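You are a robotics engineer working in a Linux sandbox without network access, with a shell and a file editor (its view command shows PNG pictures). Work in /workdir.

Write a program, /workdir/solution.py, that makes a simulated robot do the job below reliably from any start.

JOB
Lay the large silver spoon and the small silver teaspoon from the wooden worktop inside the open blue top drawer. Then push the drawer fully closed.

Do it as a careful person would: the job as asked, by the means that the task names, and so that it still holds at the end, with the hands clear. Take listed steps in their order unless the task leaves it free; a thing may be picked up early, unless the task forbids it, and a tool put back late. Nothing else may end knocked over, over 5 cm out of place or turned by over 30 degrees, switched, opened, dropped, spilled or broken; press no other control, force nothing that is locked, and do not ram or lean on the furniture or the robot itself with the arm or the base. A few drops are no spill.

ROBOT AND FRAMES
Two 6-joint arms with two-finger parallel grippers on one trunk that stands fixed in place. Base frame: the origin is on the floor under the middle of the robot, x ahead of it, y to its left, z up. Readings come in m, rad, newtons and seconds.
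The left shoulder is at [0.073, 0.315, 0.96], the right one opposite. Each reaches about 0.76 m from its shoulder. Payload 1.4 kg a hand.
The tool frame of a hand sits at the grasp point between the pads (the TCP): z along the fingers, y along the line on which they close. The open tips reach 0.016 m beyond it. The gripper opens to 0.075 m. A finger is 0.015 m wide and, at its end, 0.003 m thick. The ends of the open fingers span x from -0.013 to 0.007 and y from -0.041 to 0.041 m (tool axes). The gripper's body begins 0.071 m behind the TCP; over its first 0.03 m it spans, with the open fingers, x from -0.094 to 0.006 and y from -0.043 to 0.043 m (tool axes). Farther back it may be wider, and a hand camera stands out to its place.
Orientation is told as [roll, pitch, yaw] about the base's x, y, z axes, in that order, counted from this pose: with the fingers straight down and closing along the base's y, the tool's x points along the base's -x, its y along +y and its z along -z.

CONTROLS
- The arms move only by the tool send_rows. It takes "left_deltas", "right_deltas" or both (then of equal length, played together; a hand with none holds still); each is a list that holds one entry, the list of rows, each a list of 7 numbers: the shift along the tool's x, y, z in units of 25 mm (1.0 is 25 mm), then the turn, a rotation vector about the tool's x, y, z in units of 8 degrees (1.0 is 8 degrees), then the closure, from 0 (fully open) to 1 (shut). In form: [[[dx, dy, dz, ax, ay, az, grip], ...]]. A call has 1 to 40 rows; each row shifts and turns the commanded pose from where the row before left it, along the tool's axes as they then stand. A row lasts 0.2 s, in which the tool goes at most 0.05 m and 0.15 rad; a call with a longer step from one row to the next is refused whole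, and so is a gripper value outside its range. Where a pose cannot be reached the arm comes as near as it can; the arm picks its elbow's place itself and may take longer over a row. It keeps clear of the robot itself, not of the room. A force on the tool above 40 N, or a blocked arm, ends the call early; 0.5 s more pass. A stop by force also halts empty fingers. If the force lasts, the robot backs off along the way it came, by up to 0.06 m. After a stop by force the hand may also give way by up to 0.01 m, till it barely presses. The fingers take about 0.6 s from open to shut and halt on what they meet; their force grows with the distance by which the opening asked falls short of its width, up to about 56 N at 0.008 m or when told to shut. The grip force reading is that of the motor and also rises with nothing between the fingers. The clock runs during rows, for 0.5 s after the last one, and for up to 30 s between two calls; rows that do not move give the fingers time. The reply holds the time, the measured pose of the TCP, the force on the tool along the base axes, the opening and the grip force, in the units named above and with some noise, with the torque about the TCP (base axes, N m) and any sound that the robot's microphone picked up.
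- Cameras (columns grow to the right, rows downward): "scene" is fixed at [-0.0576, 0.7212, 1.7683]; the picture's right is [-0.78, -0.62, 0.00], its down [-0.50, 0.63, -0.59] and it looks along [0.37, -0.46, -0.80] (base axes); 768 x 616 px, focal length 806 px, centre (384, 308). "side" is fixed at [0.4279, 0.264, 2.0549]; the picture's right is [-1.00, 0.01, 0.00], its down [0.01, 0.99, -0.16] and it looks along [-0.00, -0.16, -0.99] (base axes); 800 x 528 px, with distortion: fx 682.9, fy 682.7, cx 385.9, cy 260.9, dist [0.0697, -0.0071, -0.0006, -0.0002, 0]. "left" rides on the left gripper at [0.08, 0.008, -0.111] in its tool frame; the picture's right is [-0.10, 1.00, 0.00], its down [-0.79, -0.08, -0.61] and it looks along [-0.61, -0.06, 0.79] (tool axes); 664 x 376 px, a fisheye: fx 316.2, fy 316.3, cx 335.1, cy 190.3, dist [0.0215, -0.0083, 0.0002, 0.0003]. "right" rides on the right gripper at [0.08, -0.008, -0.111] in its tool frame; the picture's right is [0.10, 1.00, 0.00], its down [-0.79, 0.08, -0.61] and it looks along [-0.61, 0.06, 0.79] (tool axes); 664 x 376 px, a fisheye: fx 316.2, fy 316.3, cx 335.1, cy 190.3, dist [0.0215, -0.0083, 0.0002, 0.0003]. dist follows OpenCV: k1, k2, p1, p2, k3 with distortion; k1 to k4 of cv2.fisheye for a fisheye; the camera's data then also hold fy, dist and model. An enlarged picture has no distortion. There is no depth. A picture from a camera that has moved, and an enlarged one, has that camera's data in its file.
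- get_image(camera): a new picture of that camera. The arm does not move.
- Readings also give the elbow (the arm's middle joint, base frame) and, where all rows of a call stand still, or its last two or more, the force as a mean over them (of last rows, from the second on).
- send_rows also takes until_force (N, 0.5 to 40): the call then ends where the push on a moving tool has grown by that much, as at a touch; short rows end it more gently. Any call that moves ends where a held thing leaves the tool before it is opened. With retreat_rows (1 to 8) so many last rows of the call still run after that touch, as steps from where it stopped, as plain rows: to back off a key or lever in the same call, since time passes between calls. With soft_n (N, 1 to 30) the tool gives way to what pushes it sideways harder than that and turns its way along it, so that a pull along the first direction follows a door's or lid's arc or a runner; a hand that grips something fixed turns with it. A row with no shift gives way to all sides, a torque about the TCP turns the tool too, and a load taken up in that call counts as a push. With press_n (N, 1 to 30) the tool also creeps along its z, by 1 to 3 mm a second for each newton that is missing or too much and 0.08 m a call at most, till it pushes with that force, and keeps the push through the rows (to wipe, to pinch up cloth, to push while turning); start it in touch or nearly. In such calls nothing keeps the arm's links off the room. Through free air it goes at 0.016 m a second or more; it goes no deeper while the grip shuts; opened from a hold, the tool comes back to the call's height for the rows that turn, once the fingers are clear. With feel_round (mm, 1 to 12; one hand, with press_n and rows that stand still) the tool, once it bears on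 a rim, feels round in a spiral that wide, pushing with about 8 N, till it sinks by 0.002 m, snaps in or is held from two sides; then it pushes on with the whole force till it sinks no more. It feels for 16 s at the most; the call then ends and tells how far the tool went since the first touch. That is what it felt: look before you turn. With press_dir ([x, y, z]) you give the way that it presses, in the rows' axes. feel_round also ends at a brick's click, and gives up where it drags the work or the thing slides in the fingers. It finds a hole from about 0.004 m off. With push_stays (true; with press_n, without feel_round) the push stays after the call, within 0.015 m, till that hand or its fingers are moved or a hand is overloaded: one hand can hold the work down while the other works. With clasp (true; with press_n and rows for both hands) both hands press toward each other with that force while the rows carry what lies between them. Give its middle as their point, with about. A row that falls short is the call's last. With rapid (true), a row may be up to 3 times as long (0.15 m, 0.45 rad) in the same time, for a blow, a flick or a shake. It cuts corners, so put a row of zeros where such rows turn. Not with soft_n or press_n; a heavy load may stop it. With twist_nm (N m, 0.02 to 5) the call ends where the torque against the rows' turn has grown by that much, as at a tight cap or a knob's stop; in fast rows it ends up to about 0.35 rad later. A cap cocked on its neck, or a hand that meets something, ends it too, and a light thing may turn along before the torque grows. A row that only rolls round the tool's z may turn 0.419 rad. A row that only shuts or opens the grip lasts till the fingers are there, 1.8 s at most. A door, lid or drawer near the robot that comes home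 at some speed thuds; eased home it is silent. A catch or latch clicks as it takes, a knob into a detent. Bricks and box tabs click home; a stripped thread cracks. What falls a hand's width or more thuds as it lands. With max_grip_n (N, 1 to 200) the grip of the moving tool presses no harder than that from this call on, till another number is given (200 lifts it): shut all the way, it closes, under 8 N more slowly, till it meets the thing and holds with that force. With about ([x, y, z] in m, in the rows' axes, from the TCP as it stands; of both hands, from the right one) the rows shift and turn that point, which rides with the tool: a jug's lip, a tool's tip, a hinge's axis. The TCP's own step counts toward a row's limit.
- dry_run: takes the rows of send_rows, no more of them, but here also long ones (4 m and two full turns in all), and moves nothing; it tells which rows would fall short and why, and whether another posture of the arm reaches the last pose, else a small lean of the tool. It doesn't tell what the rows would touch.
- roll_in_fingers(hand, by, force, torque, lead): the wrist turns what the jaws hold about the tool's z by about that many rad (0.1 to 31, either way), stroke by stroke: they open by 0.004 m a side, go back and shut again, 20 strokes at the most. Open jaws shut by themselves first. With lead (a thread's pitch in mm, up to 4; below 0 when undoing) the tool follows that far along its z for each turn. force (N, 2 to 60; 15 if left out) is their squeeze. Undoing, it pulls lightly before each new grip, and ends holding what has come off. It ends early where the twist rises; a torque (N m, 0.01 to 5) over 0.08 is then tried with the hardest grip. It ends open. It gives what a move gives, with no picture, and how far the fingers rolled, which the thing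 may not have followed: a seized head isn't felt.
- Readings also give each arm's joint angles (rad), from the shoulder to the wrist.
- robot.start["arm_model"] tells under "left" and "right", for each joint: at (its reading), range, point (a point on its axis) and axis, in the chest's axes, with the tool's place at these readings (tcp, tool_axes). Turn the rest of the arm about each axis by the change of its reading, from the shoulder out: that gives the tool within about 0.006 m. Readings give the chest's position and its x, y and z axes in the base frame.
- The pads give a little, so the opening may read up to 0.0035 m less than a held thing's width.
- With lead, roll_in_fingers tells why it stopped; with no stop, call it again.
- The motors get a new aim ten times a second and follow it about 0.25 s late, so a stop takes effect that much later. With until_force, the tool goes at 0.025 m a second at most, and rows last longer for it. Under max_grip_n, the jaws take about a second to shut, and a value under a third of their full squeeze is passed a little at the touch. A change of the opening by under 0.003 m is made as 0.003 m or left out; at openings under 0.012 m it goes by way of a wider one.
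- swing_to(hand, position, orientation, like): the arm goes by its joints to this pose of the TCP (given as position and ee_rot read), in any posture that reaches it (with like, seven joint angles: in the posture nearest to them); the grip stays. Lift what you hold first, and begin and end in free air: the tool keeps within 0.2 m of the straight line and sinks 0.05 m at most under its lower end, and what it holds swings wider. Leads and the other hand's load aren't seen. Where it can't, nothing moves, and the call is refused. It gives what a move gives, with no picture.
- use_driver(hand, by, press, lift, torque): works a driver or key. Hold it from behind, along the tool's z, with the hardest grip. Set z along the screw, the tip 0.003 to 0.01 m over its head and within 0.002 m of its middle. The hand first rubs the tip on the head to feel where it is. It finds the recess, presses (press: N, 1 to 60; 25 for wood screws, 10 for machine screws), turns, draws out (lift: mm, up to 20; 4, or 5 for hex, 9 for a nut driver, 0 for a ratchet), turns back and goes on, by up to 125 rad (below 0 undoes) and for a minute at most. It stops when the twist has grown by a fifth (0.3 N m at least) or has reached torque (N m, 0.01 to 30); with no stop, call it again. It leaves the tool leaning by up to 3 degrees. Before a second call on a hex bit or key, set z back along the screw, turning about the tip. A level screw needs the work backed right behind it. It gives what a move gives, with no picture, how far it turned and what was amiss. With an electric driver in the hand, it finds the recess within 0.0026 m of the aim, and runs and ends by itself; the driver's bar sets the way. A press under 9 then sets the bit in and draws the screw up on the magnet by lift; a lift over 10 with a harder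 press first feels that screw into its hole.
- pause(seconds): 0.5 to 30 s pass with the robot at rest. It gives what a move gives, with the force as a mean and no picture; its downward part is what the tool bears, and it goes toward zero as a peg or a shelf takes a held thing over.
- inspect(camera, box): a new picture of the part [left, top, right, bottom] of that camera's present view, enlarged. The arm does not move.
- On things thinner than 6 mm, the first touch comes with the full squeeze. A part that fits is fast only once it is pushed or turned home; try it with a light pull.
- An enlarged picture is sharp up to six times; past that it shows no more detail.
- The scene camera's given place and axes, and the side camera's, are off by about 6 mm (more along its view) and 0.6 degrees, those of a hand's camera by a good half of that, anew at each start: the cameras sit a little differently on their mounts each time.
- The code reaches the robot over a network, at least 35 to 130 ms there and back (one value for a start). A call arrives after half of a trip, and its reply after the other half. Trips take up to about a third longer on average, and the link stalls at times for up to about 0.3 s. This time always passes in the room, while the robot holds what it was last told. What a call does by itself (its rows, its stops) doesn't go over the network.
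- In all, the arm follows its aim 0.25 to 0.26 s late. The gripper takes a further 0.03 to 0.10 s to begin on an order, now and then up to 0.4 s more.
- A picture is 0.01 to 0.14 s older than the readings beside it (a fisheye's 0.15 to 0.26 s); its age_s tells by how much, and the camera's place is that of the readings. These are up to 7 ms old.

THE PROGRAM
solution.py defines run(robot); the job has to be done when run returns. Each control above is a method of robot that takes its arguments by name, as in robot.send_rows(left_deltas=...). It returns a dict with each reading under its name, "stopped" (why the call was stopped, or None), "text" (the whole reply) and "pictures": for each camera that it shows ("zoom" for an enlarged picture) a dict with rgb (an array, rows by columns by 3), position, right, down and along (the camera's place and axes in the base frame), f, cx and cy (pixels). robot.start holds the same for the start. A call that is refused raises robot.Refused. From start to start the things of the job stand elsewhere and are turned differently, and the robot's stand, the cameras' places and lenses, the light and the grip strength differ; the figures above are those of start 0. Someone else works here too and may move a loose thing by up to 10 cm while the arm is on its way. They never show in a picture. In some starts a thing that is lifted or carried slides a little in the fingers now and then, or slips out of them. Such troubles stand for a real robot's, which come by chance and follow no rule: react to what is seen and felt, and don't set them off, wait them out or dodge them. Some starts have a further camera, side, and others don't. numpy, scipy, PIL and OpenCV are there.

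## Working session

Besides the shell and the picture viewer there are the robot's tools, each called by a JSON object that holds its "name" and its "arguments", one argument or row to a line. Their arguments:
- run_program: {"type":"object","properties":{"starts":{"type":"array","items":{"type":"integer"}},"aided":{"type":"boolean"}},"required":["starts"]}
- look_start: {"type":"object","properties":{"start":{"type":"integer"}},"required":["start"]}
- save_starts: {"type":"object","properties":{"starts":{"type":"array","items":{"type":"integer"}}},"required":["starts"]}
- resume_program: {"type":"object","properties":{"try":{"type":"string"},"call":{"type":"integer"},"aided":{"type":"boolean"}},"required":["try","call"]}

Start 0 reads:
t: 0.0
left_position: [0.1972, 0.5191, 0.8864]
left_ee_rot: [0.0, -0.002, 0.005]
left_contact_force: [0.0, -0.5, 0.1]
left_moment: [-0.06, -0.02, 0.03]
left_opening: 0.075
left_grasp_force: 0.0
left_joint angles: [-0.881, 0.117, 0.0, 2.082, 0.942, 1.569, -0.876]
left_elbow: [0.092, 0.3391, 1.222]
right_position: [0.3081, -0.3008, 0.885]
right_ee_rot: [0.009, -0.012, -0.002]
right_contact_force: [-0.6, 0.3, 0.2]
right_moment: [0.01, -0.01, -0.02]
right_opening: 0.075
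right_grasp_force: 0.0
right_joint angles: [-0.009, 0.136, 0.0, 2.065, 0.93, 1.562, -0.005]
right_elbow: [0.1159, -0.3002, 1.222]
chest position: [0.0, 0.0001, 0.9599]
chest axes: [[1.0, 0.0, 0.0], [0.0, 1.0, 0.0], [0.0, 0.0, 1.0]]
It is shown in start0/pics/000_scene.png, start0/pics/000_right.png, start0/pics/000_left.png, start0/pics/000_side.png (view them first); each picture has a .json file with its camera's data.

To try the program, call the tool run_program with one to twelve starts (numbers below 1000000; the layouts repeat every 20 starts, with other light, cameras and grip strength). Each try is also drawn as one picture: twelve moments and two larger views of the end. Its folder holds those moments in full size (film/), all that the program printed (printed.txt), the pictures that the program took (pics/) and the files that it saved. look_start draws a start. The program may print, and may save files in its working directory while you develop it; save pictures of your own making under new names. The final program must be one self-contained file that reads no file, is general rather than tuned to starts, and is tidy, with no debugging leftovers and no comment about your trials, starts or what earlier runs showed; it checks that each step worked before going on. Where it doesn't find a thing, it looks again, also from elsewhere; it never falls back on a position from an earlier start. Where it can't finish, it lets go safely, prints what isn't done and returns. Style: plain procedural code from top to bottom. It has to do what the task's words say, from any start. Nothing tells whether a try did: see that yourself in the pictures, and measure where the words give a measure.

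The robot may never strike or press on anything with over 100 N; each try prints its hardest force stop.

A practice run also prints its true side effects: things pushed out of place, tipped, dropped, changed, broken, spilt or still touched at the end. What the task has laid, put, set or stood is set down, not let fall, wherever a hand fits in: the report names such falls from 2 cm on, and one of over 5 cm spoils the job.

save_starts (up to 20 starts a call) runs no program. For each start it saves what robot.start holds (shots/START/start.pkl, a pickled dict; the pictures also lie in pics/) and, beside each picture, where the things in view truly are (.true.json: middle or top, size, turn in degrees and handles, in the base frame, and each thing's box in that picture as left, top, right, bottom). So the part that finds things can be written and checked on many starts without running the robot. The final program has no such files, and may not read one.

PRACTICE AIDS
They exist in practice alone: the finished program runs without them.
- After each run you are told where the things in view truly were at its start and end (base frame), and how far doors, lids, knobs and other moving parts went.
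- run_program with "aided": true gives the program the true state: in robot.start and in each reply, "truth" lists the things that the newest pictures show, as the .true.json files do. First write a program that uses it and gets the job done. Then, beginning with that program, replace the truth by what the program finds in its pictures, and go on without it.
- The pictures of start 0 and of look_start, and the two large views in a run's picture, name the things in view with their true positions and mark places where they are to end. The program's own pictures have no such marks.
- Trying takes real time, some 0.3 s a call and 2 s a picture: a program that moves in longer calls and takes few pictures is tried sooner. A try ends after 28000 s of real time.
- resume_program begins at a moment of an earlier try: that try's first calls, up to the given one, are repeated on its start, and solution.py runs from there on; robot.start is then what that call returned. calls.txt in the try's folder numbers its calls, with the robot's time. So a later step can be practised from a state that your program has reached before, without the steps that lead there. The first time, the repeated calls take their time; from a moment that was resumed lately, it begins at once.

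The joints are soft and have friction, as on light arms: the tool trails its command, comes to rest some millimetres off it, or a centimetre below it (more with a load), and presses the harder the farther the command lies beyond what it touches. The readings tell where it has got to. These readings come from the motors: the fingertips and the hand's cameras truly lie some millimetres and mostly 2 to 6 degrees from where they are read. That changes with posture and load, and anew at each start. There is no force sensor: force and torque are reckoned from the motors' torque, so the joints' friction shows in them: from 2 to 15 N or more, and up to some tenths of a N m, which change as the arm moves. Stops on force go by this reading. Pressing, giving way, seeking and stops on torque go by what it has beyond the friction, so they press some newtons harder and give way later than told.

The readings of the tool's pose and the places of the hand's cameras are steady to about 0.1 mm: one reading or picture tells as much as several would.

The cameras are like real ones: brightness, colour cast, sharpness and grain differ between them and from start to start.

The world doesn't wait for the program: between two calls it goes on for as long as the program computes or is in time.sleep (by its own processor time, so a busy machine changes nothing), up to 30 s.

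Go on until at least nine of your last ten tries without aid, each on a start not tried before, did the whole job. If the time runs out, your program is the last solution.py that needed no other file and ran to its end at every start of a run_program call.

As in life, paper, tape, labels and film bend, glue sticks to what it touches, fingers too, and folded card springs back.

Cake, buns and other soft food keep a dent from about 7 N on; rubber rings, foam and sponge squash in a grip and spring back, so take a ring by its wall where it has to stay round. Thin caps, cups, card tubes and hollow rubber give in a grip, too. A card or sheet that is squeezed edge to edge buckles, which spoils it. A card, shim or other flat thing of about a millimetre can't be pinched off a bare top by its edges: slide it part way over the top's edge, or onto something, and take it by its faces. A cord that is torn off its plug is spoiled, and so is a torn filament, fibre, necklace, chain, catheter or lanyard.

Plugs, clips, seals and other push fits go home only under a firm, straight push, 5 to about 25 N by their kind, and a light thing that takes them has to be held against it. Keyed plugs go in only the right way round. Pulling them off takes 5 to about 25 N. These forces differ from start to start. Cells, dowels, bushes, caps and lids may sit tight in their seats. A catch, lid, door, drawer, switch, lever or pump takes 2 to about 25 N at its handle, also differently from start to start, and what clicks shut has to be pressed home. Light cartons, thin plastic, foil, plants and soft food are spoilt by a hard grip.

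```bash
cd /workdir; ls -laR . | head -50; for f in start0/pics/*.json; do echo $f; cat $f; echo; done; nproc; free -g; python3 -c "import cv2, scipy, numpy; print(cv2.__version__, scipy.__version__, numpy.__version__)"; pip list 2>/dev/null
```

```text
.:
total 16
drwxr-xr-x  4 agent agent 4096 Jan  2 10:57 .
drwxr-xr-x 22 root  root  4096 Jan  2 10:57 ..
drwxr-xr-x  2 agent agent 4096 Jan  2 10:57 pics
drwxr-xr-x  3 agent agent 4096 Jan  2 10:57 start0

./pics:
total 8
drwxr-xr-x 2 agent agent 4096 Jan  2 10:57 .
drwxr-xr-x 4 agent agent 4096 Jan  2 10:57 ..

./start0:
total 12
drwxr-xr-x 3 agent agent 4096 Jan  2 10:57 .
drwxr-xr-x 4 agent agent 4096 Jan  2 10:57 ..
drwxr-xr-x 2 agent agent 4096 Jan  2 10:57 pics

./start0/pics:
total 1836
drwxr-xr-x 2 agent agent   4096 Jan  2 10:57 .
drwxr-xr-x 3 agent agent   4096 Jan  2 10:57 ..
-rw-r--r-- 1 agent agent    274 Jan  1  1970 000_left.json
-rw-r--r-- 1 agent agent 296228 Jan  1  1970 000_left.png
-rw-r--r-- 1 agent agent    274 Jan  1  1970 000_right.json
-rw-r--r-- 1 agent agent 289436 Jan  1  1970 000_right.png
-rw-r--r-- 1 agent agent    199 Jan  1  1970 000_scene.json
-rw-r--r-- 1 agent agent 708276 Jan  1  1970 000_scene.png
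-rw-r--r-- 1 agent agent    273 Jan  1  1970 000_side.json
-rw-r--r-- 1 agent agent 553282 Jan  1  1970 000_side.png
start0/pics/000_left.json
{"position": [0.1156, 0.5262, 0.9973], "right": [0.0919, 0.9958, 0.0003], "down": [0.7864, -0.0727, 0.6136], "along": [0.611, -0.0561, -0.7897], "f": 316.2, "cx": 335.1, "cy": 190.3, "fy": 316.3, "dist": [0.0215, -0.0083, 0.0002, 0.0003], "model": "fisheye", "age_s": 0.164}
start0/pics/000_right.json
{"position": [0.2257, -0.3099, 0.9962], "right": [-0.096, 0.9953, 0.0086], "down": [0.7796, 0.0698, 0.6224], "along": [0.6189, 0.0664, -0.7827], "f": 316.2, "cx": 335.1, "cy": 190.3, "fy": 316.3, "dist": [0.0215, -0.0083, 0.0002, 0.0003], "model": "fisheye", "age_s": 0.192}
start0/pics/000_scene.json
{"position": [-0.0576, 0.7212, 1.7683], "right": [-0.7808, -0.6248, 0.0], "down": [-0.5026, 0.628, -0.5941], "along": [0.3712, -0.4639, -0.8044], "f": 806.2, "cx": 384.0, "cy": 308.0, "age_s": 0.028}
start0/pics/000_side.json
{"position": [0.4279, 0.264, 2.0549], "right": [-1.0, 0.0071, 0.0], "down": [0.007, 0.9879, -0.1552], "along": [-0.0011, -0.1552, -0.9879], "f": 682.9, "cx": 385.9, "cy": 260.9, "fy": 682.7, "dist": [0.0697, -0.0071, -0.0006, -0.0002, 0], "model": "radial", "age_s": 0.028}
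2
               total        used        free      shared  buff/cache   available
Mem:               3           0           3           0           0           3
Swap:              0           0           0
4.12.0 1.16.1 2.3.5
```

View /workdir/start0/pics/000_scene.png

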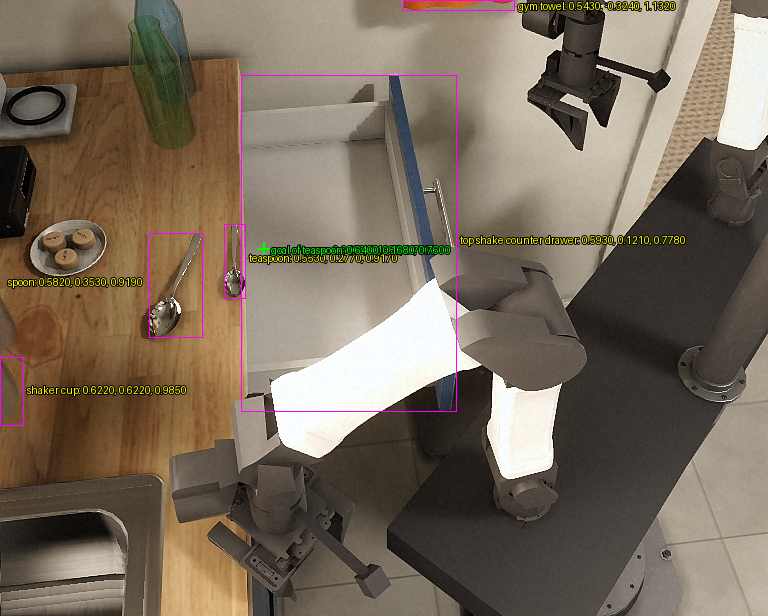

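View /workdir/start0/pics/000_side.png

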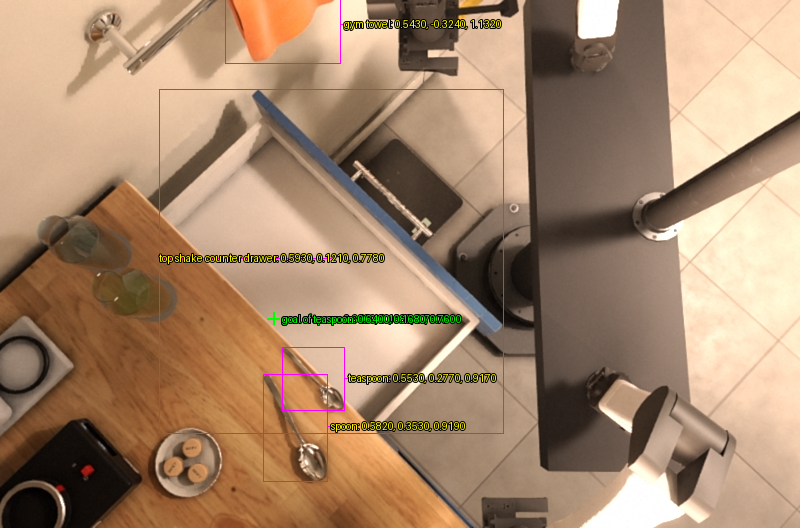

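View /workdir/start0/pics/000_left.png

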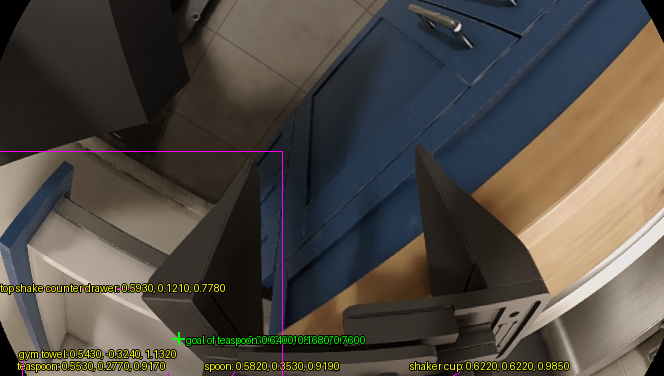

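View /workdir/start0/pics/000_right.png

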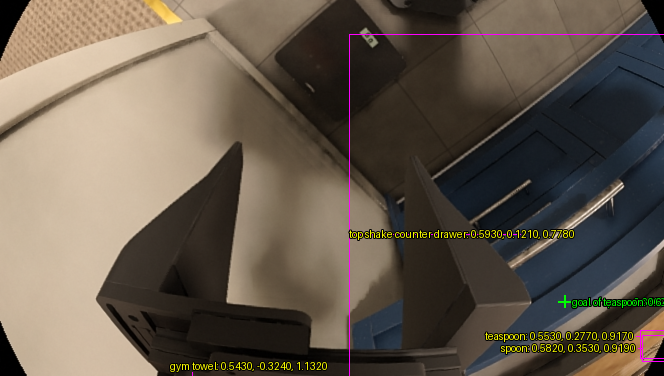

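{"name": "save_starts", "arguments": {
  "starts": [0,1,2,3,4,5,6,7,8,9,10,11,12,13,14,15,16,17,18,19]
}}

```text
shots/0: start.pkl, pics/000_scene.true.json, pics/000_right.true.json, pics/000_left.true.json, pics/000_side.true.json
shots/1: start.pkl, pics/000_scene.true.json, pics/000_right.true.json, pics/000_left.true.json, pics/000_side.true.json
shots/2: start.pkl, pics/000_scene.true.json, pics/000_right.true.json, pics/000_left.true.json, pics/000_side.true.json
shots/3: start.pkl, pics/000_scene.true.json, pics/000_right.true.json, pics/000_left.true.json
shots/4: start.pkl, pics/000_scene.true.json, pics/000_right.true.json, pics/000_left.true.json, pics/000_side.true.json
shots/5: start.pkl, pics/000_scene.true.json, pics/000_right.true.json, pics/000_left.true.json, pics/000_side.true.json
shots/6: start.pkl, pics/000_scene.true.json, pics/000_right.true.json, pics/000_left.true.json, pics/000_side.true.json
shots/7: start.pkl, pics/000_scene.true.json, pics/000_right.true.json, pics/000_left.true.json, pics/000_side.true.json
shots/8: start.pkl, pics/000_scene.true.json, pics/000_right.true.json, pics/000_left.true.json, pics/000_side.true.json
shots/9: start.pkl, pics/000_scene.true.json, pics/000_right.true.json, pics/000_left.true.json, pics/000_side.true.json
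shots/10: start.pkl, pics/000_scene.true.json, pics/000_right.true.json, pics/000_left.true.json, pics/000_side.true.json
shots/11: start.pkl, pics/000_scene.true.json, pics/000_right.true.json, pics/000_left.true.json, pics/000_side.true.json
shots/12: start.pkl, pics/000_scene.true.json, pics/000_right.true.json, pics/000_left.true.json, pics/000_side.true.json
shots/13: start.pkl, pics/000_scene.true.json, pics/000_right.true.json, pics/000_left.true.json, pics/000_side.true.json
shots/14: start.pkl, pics/000_scene.true.json, pics/000_right.true.json, pics/000_left.true.json, pics/000_side.true.json
shots/15: start.pkl, pics/000_scene.true.json, pics/000_right.true.json, pics/000_left.true.json, pics/000_side.true.json
shots/16: start.pkl, pics/000_scene.true.json, pics/000_right.true.json, pics/000_left.true.json, pics/000_side.true.json
shots/17: start.pkl, pics/000_scene.true.json, pics/000_right.true.json, pics/000_left.true.json, pics/000_side.true.json
shots/18: start.pkl, pics/000_scene.true.json, pics/000_right.true.json, pics/000_left.true.json, pics/000_side.true.json
shots/19: start.pkl, pics/000_scene.true.json, pics/000_right.true.json, pics/000_left.true.json, pics/000_side.true.json
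```

```bash
cd /workdir; cat shots/0/pics/000_scene.true.json; echo; python3 -c "
import pickle, numpy as np
d=pickle.load(open('shots/0/start.pkl','rb'))
for k,v in d.items():
    if k=='pictures':
        for c,p in v.items(): print(c,{a:(b if a!='rgb' else b.shape) for a,b in p.items()})
    else: print(k,':',repr(v))
"
```

```text
{"time_s": 0.0, "things": [{"name": "spoon", "centre": [0.582, 0.353, 0.919], "size": [0.189, 0.039, 0.018], "yaw": 121.0, "tilt": 0, "foot_top_z": [0.91, 0.928], "handles": [[0.595, 0.33, 0.918]], "box": [149, 233, 202, 337]}, {"name": "top shake counter drawer inside", "top": [0.64, 0.168, 0.76], "size": [0.523, 0.486], "yaw": -45.0}, {"name": "teaspoon", "centre": [0.553, 0.277, 0.917], "size": [0.14, 0.029, 0.014], "yaw": 135.0, "tilt": 0, "foot_top_z": [0.91, 0.924], "handles": [[0.567, 0.263, 0.917]], "box": [224, 224, 245, 298]}, {"name": "top shake counter drawer", "centre": [0.593, 0.121, 0.778], "handles": [[0.42, -0.052, 0.796]], "moves": "slides", "axis": [-0.71, -0.71, 0.0], "now": 0.32, "shut_open": [0.0, 0.475], "box": [241, 75, 456, 411]}, {"name": "gym towel", "centre": [0.543, -0.324, 1.132], "corners": [[0.435, -0.411, 1.228], [0.456, -0.434, 1.223], [0.645, -0.241, 1.191], [0.629, -0.217, 1.217]], "top_z": 1.241, "own_corners": [[0.639, -0.222, 1.019], [0.444, -0.405, 1.032], [0.455, -0.423, 1.026], [0.645, -0.238, 1.037]], "lies_open": 0.12, "box": [403, 0, 514, 10]}, {"name": "shaker cup", "centre": [0.622, 0.622, 0.985], "size": [0.076, 0.074, 0.15], "yaw": 135.0, "tilt": 0, "foot_top_z": [0.91, 1.06], "box": [0, 357, 23, 425]}]}
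stopped : None
text : 't: 0.0\nleft_position: [0.1972, 0.5191, 0.8864]\nleft_ee_rot: [0.0, -0.002, 0.005]\nleft_contact_force: [0.0, -0.5, 0.1]\nleft_moment: [-0.06, -0.02, 0.03]\nleft_opening: 0.075\nleft_grasp_force: 0.0\nleft_joint angles: [-0.881, 0.117, 0.0, 2.082, 0.942, 1.569, -0.876]\nleft_elbow: [0.092, 0.3391, 1.222]\nright_position: [0.3081, -0.3008, 0.885]\nright_ee_rot: [0.009, -0.012, -0.002]\nright_contact_force: [-0.6, 0.3, 0.2]\nright_moment: [0.01, -0.01, -0.02]\nright_opening: 0.075\nright_grasp_force: 0.0\nright_joint angles: [-0.009, 0.136, 0.0, 2.065, 0.93, 1.562, -0.005]\nright_elbow: [0.1159, -0.3002, 1.222]\nchest position: [0.0, 0.0001, 0.9599]\nchest axes: [[1.0, 0.0, 0.0], [0.0, 1.0, 0.0], [0.0, 0.0, 1.0]]'
t : 0.0
left_position : [0.1972, 0.5191, 0.8864]
left_ee_rot : [0.0, -0.002, 0.005]
left_contact_force : [0.0, -0.5, 0.1]
left_moment : [-0.06, -0.02, 0.03]
left_opening : 0.075
left_grasp_force : 0.0
left_joint angles : [-0.881, 0.117, 0.0, 2.082, 0.942, 1.569, -0.876]
left_elbow : [0.092, 0.3391, 1.222]
right_position : [0.3081, -0.3008, 0.885]
right_ee_rot : [0.009, -0.012, -0.002]
right_contact_force : [-0.6, 0.3, 0.2]
right_moment : [0.01, -0.01, -0.02]
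right_opening : 0.075
right_grasp_force : 0.0
right_joint angles : [-0.009, 0.136, 0.0, 2.065, 0.93, 1.562, -0.005]
right_elbow : [0.1159, -0.3002, 1.222]
chest position : [0.0, 0.0001, 0.9599]
chest axes : [[1.0, 0.0, 0.0], [0.0, 1.0, 0.0], [0.0, 0.0, 1.0]]
scene {'position': array([-0.0576,  0.7212,  1.7683]), 'right': array([-0.7808, -0.6248,  0.    ]), 'down': array([-0.5026,  0.628 , -0.5941]), 'along': array([ 0.3712, -0.4639, -0.8044]), 'f': 806.2, 'cx': 384.0, 'cy': 308.0, 'age_s': 0.028, 'rgb': (616, 768, 3)}
right {'position': array([ 0.2257, -0.3099,  0.9962]), 'right': array([-0.096 ,  0.9953,  0.0086]), 'down': array([0.7796, 0.0698, 0.6224]), 'along': array([ 0.6189,  0.0664, -0.7827]), 'f': 316.2, 'cx': 335.1, 'cy': 190.3, 'fy': 316.3, 'dist': array([ 0.0215, -0.0083,  0.0002,  0.0003]), 'model': 'fisheye', 'age_s': 0.192, 'rgb': (376, 664, 3)}
left {'position': array([0.1156, 0.5262, 0.9973]), 'right': array([9.190e-02, 9.958e-01, 3.000e-04]), 'down': array([ 0.7864, -0.0727,  0.6136]), 'along': array([ 0.611 , -0.0561, -0.7897]), 'f': 316.2, 'cx': 335.1, 'cy': 190.3, 'fy': 316.3, 'dist': array([ 0.0215, -0.0083,  0.0002,  0.0003]), 'model': 'fisheye', 'age_s': 0.164, 'rgb': (376, 664, 3)}
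side {'position': array([0.4279, 0.264 , 2.0549]), 'right': array([-1.    ,  0.0071,  0.    ]), 'down': array([ 0.007 ,  0.9879, -0.1552]), 'along': array([-0.0011, -0.1552, -0.9879]), 'f': 682.9, 'cx': 385.9, 'cy': 260.9, 'fy': 682.7, 'dist': array([ 0.0697, -0.0071, -0.0006, -0.0002,  0.    ]), 'model': 'radial', 'age_s': 0.028, 'rgb': (528, 800, 3)}
arm_model : {'left': {'at': [-0.88087, 0.11746, 0.0, 2.08148, 0.94213, 1.56905, -0.87581], 'range': [[-2.58309, 3.01942], [-1.53589, 2.05949], [0.0, 0.0], [0.03491, 3.05433], [-1.53589, 1.53589], [0.03491, 3.10669], [-2.05949, 2.05949]], 'point': [[0.06, 0.3, -0.0409], [0.0727, 0.3154, 0.0], [0.0727, 0.3154, 0.0], [0.0924, 0.3393, 0.2622], [0.2411, 0.5194, 0.1667], [0.2662, 0.5499, 0.0927], [0.2411, 0.5194, 0.0574]], 'axis': [[0.0, 0.0, -1.0], [-0.7713, 0.6365, 0.0], [0.0, 0.0, 0.0], [-0.7713, 0.6365, 0.0], [-0.7713, 0.6365, 0.0], [0.6365, 0.7713, 0.0005], [-0.0017, 0.0007, 1.0]], 'slides': [False, False, False, False, False, False, False], 'tcp': [0.1973, 0.5191, -0.0736], 'tool_axes': [[-1.0, -0.005, -0.0016], [-0.005, 1.0, -0.0007], [0.0017, -0.0007, -1.0]]}, 'right': {'at': [-0.00803, 0.13596, 0.0, 2.06438, 0.92956, 1.5619, -0.00559], 'range': [[-2.58309, 3.01942], [-1.53589, 2.05949], [0.0, 0.0], [0.03491, 3.05433], [-1.53589, 1.53589], [0.03491, 3.10669], [-2.05949, 2.05949]], 'point': [[0.06, -0.3, -0.0409], [0.08, -0.3001, 0.0], [0.08, -0.3001, 0.0], [0.1158, -0.3004, 0.2616], [0.3491, -0.3023, 0.1658], [0.3895, -0.3027, 0.0923], [0.3504, -0.302, 0.0565]], 'axis': [[0.0, 0.0, 1.0], [0.0081, 1.0, 0.0], [0.0, 0.0, 0.0], [0.0081, 1.0, 0.0], [0.0081, 1.0, 0.0], [-0.9999, 0.0081, -0.0117], [0.0118, 0.0087, -0.9999]], 'slides': [False, False, False, False, False, False, False], 'tcp': [0.308, -0.3008, -0.075], 'tool_axes':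 [[-0.9999, 0.0025, -0.0118], [0.0024, 1.0, 0.0088], [0.0118, 0.0087, -0.9999]]}}
```

```bash
cd /workdir; mkdir -p dev; python3 -c "
import pickle, numpy as np, cv2
for g in range(0,20,4):
    ims=[]
    for i in range(g,g+4):
        d=pickle.load(open(f'shots/{i}/start.pkl','rb'))
        im=d['pictures']['scene']['rgb'][:,:,::-1].copy()
        print(i,im.shape)
        im=cv2.resize(im,(768,616))
        cv2.putText(im,str(i),(10,30),0,1,(0,255,0),2)
        ims.append(im)
    cv2.imwrite(f'dev/scene_{g}.png',np.vstack([np.hstack(ims[:2]),np.hstack(ims[2:])]))
"
```

```text
0 (616, 768, 3)
1 (616, 768, 3)
2 (616, 768, 3)
3 (616, 768, 3)
4 (616, 768, 3)
5 (616, 768, 3)
6 (616, 768, 3)
7 (616, 768, 3)
8 (616, 768, 3)
9 (616, 768, 3)
10 (616, 768, 3)
11 (616, 768, 3)
12 (616, 768, 3)
13 (616, 768, 3)
14 (616, 768, 3)
15 (616, 768, 3)
16 (616, 768, 3)
17 (616, 768, 3)
18 (616, 768, 3)
19 (616, 768, 3)
```

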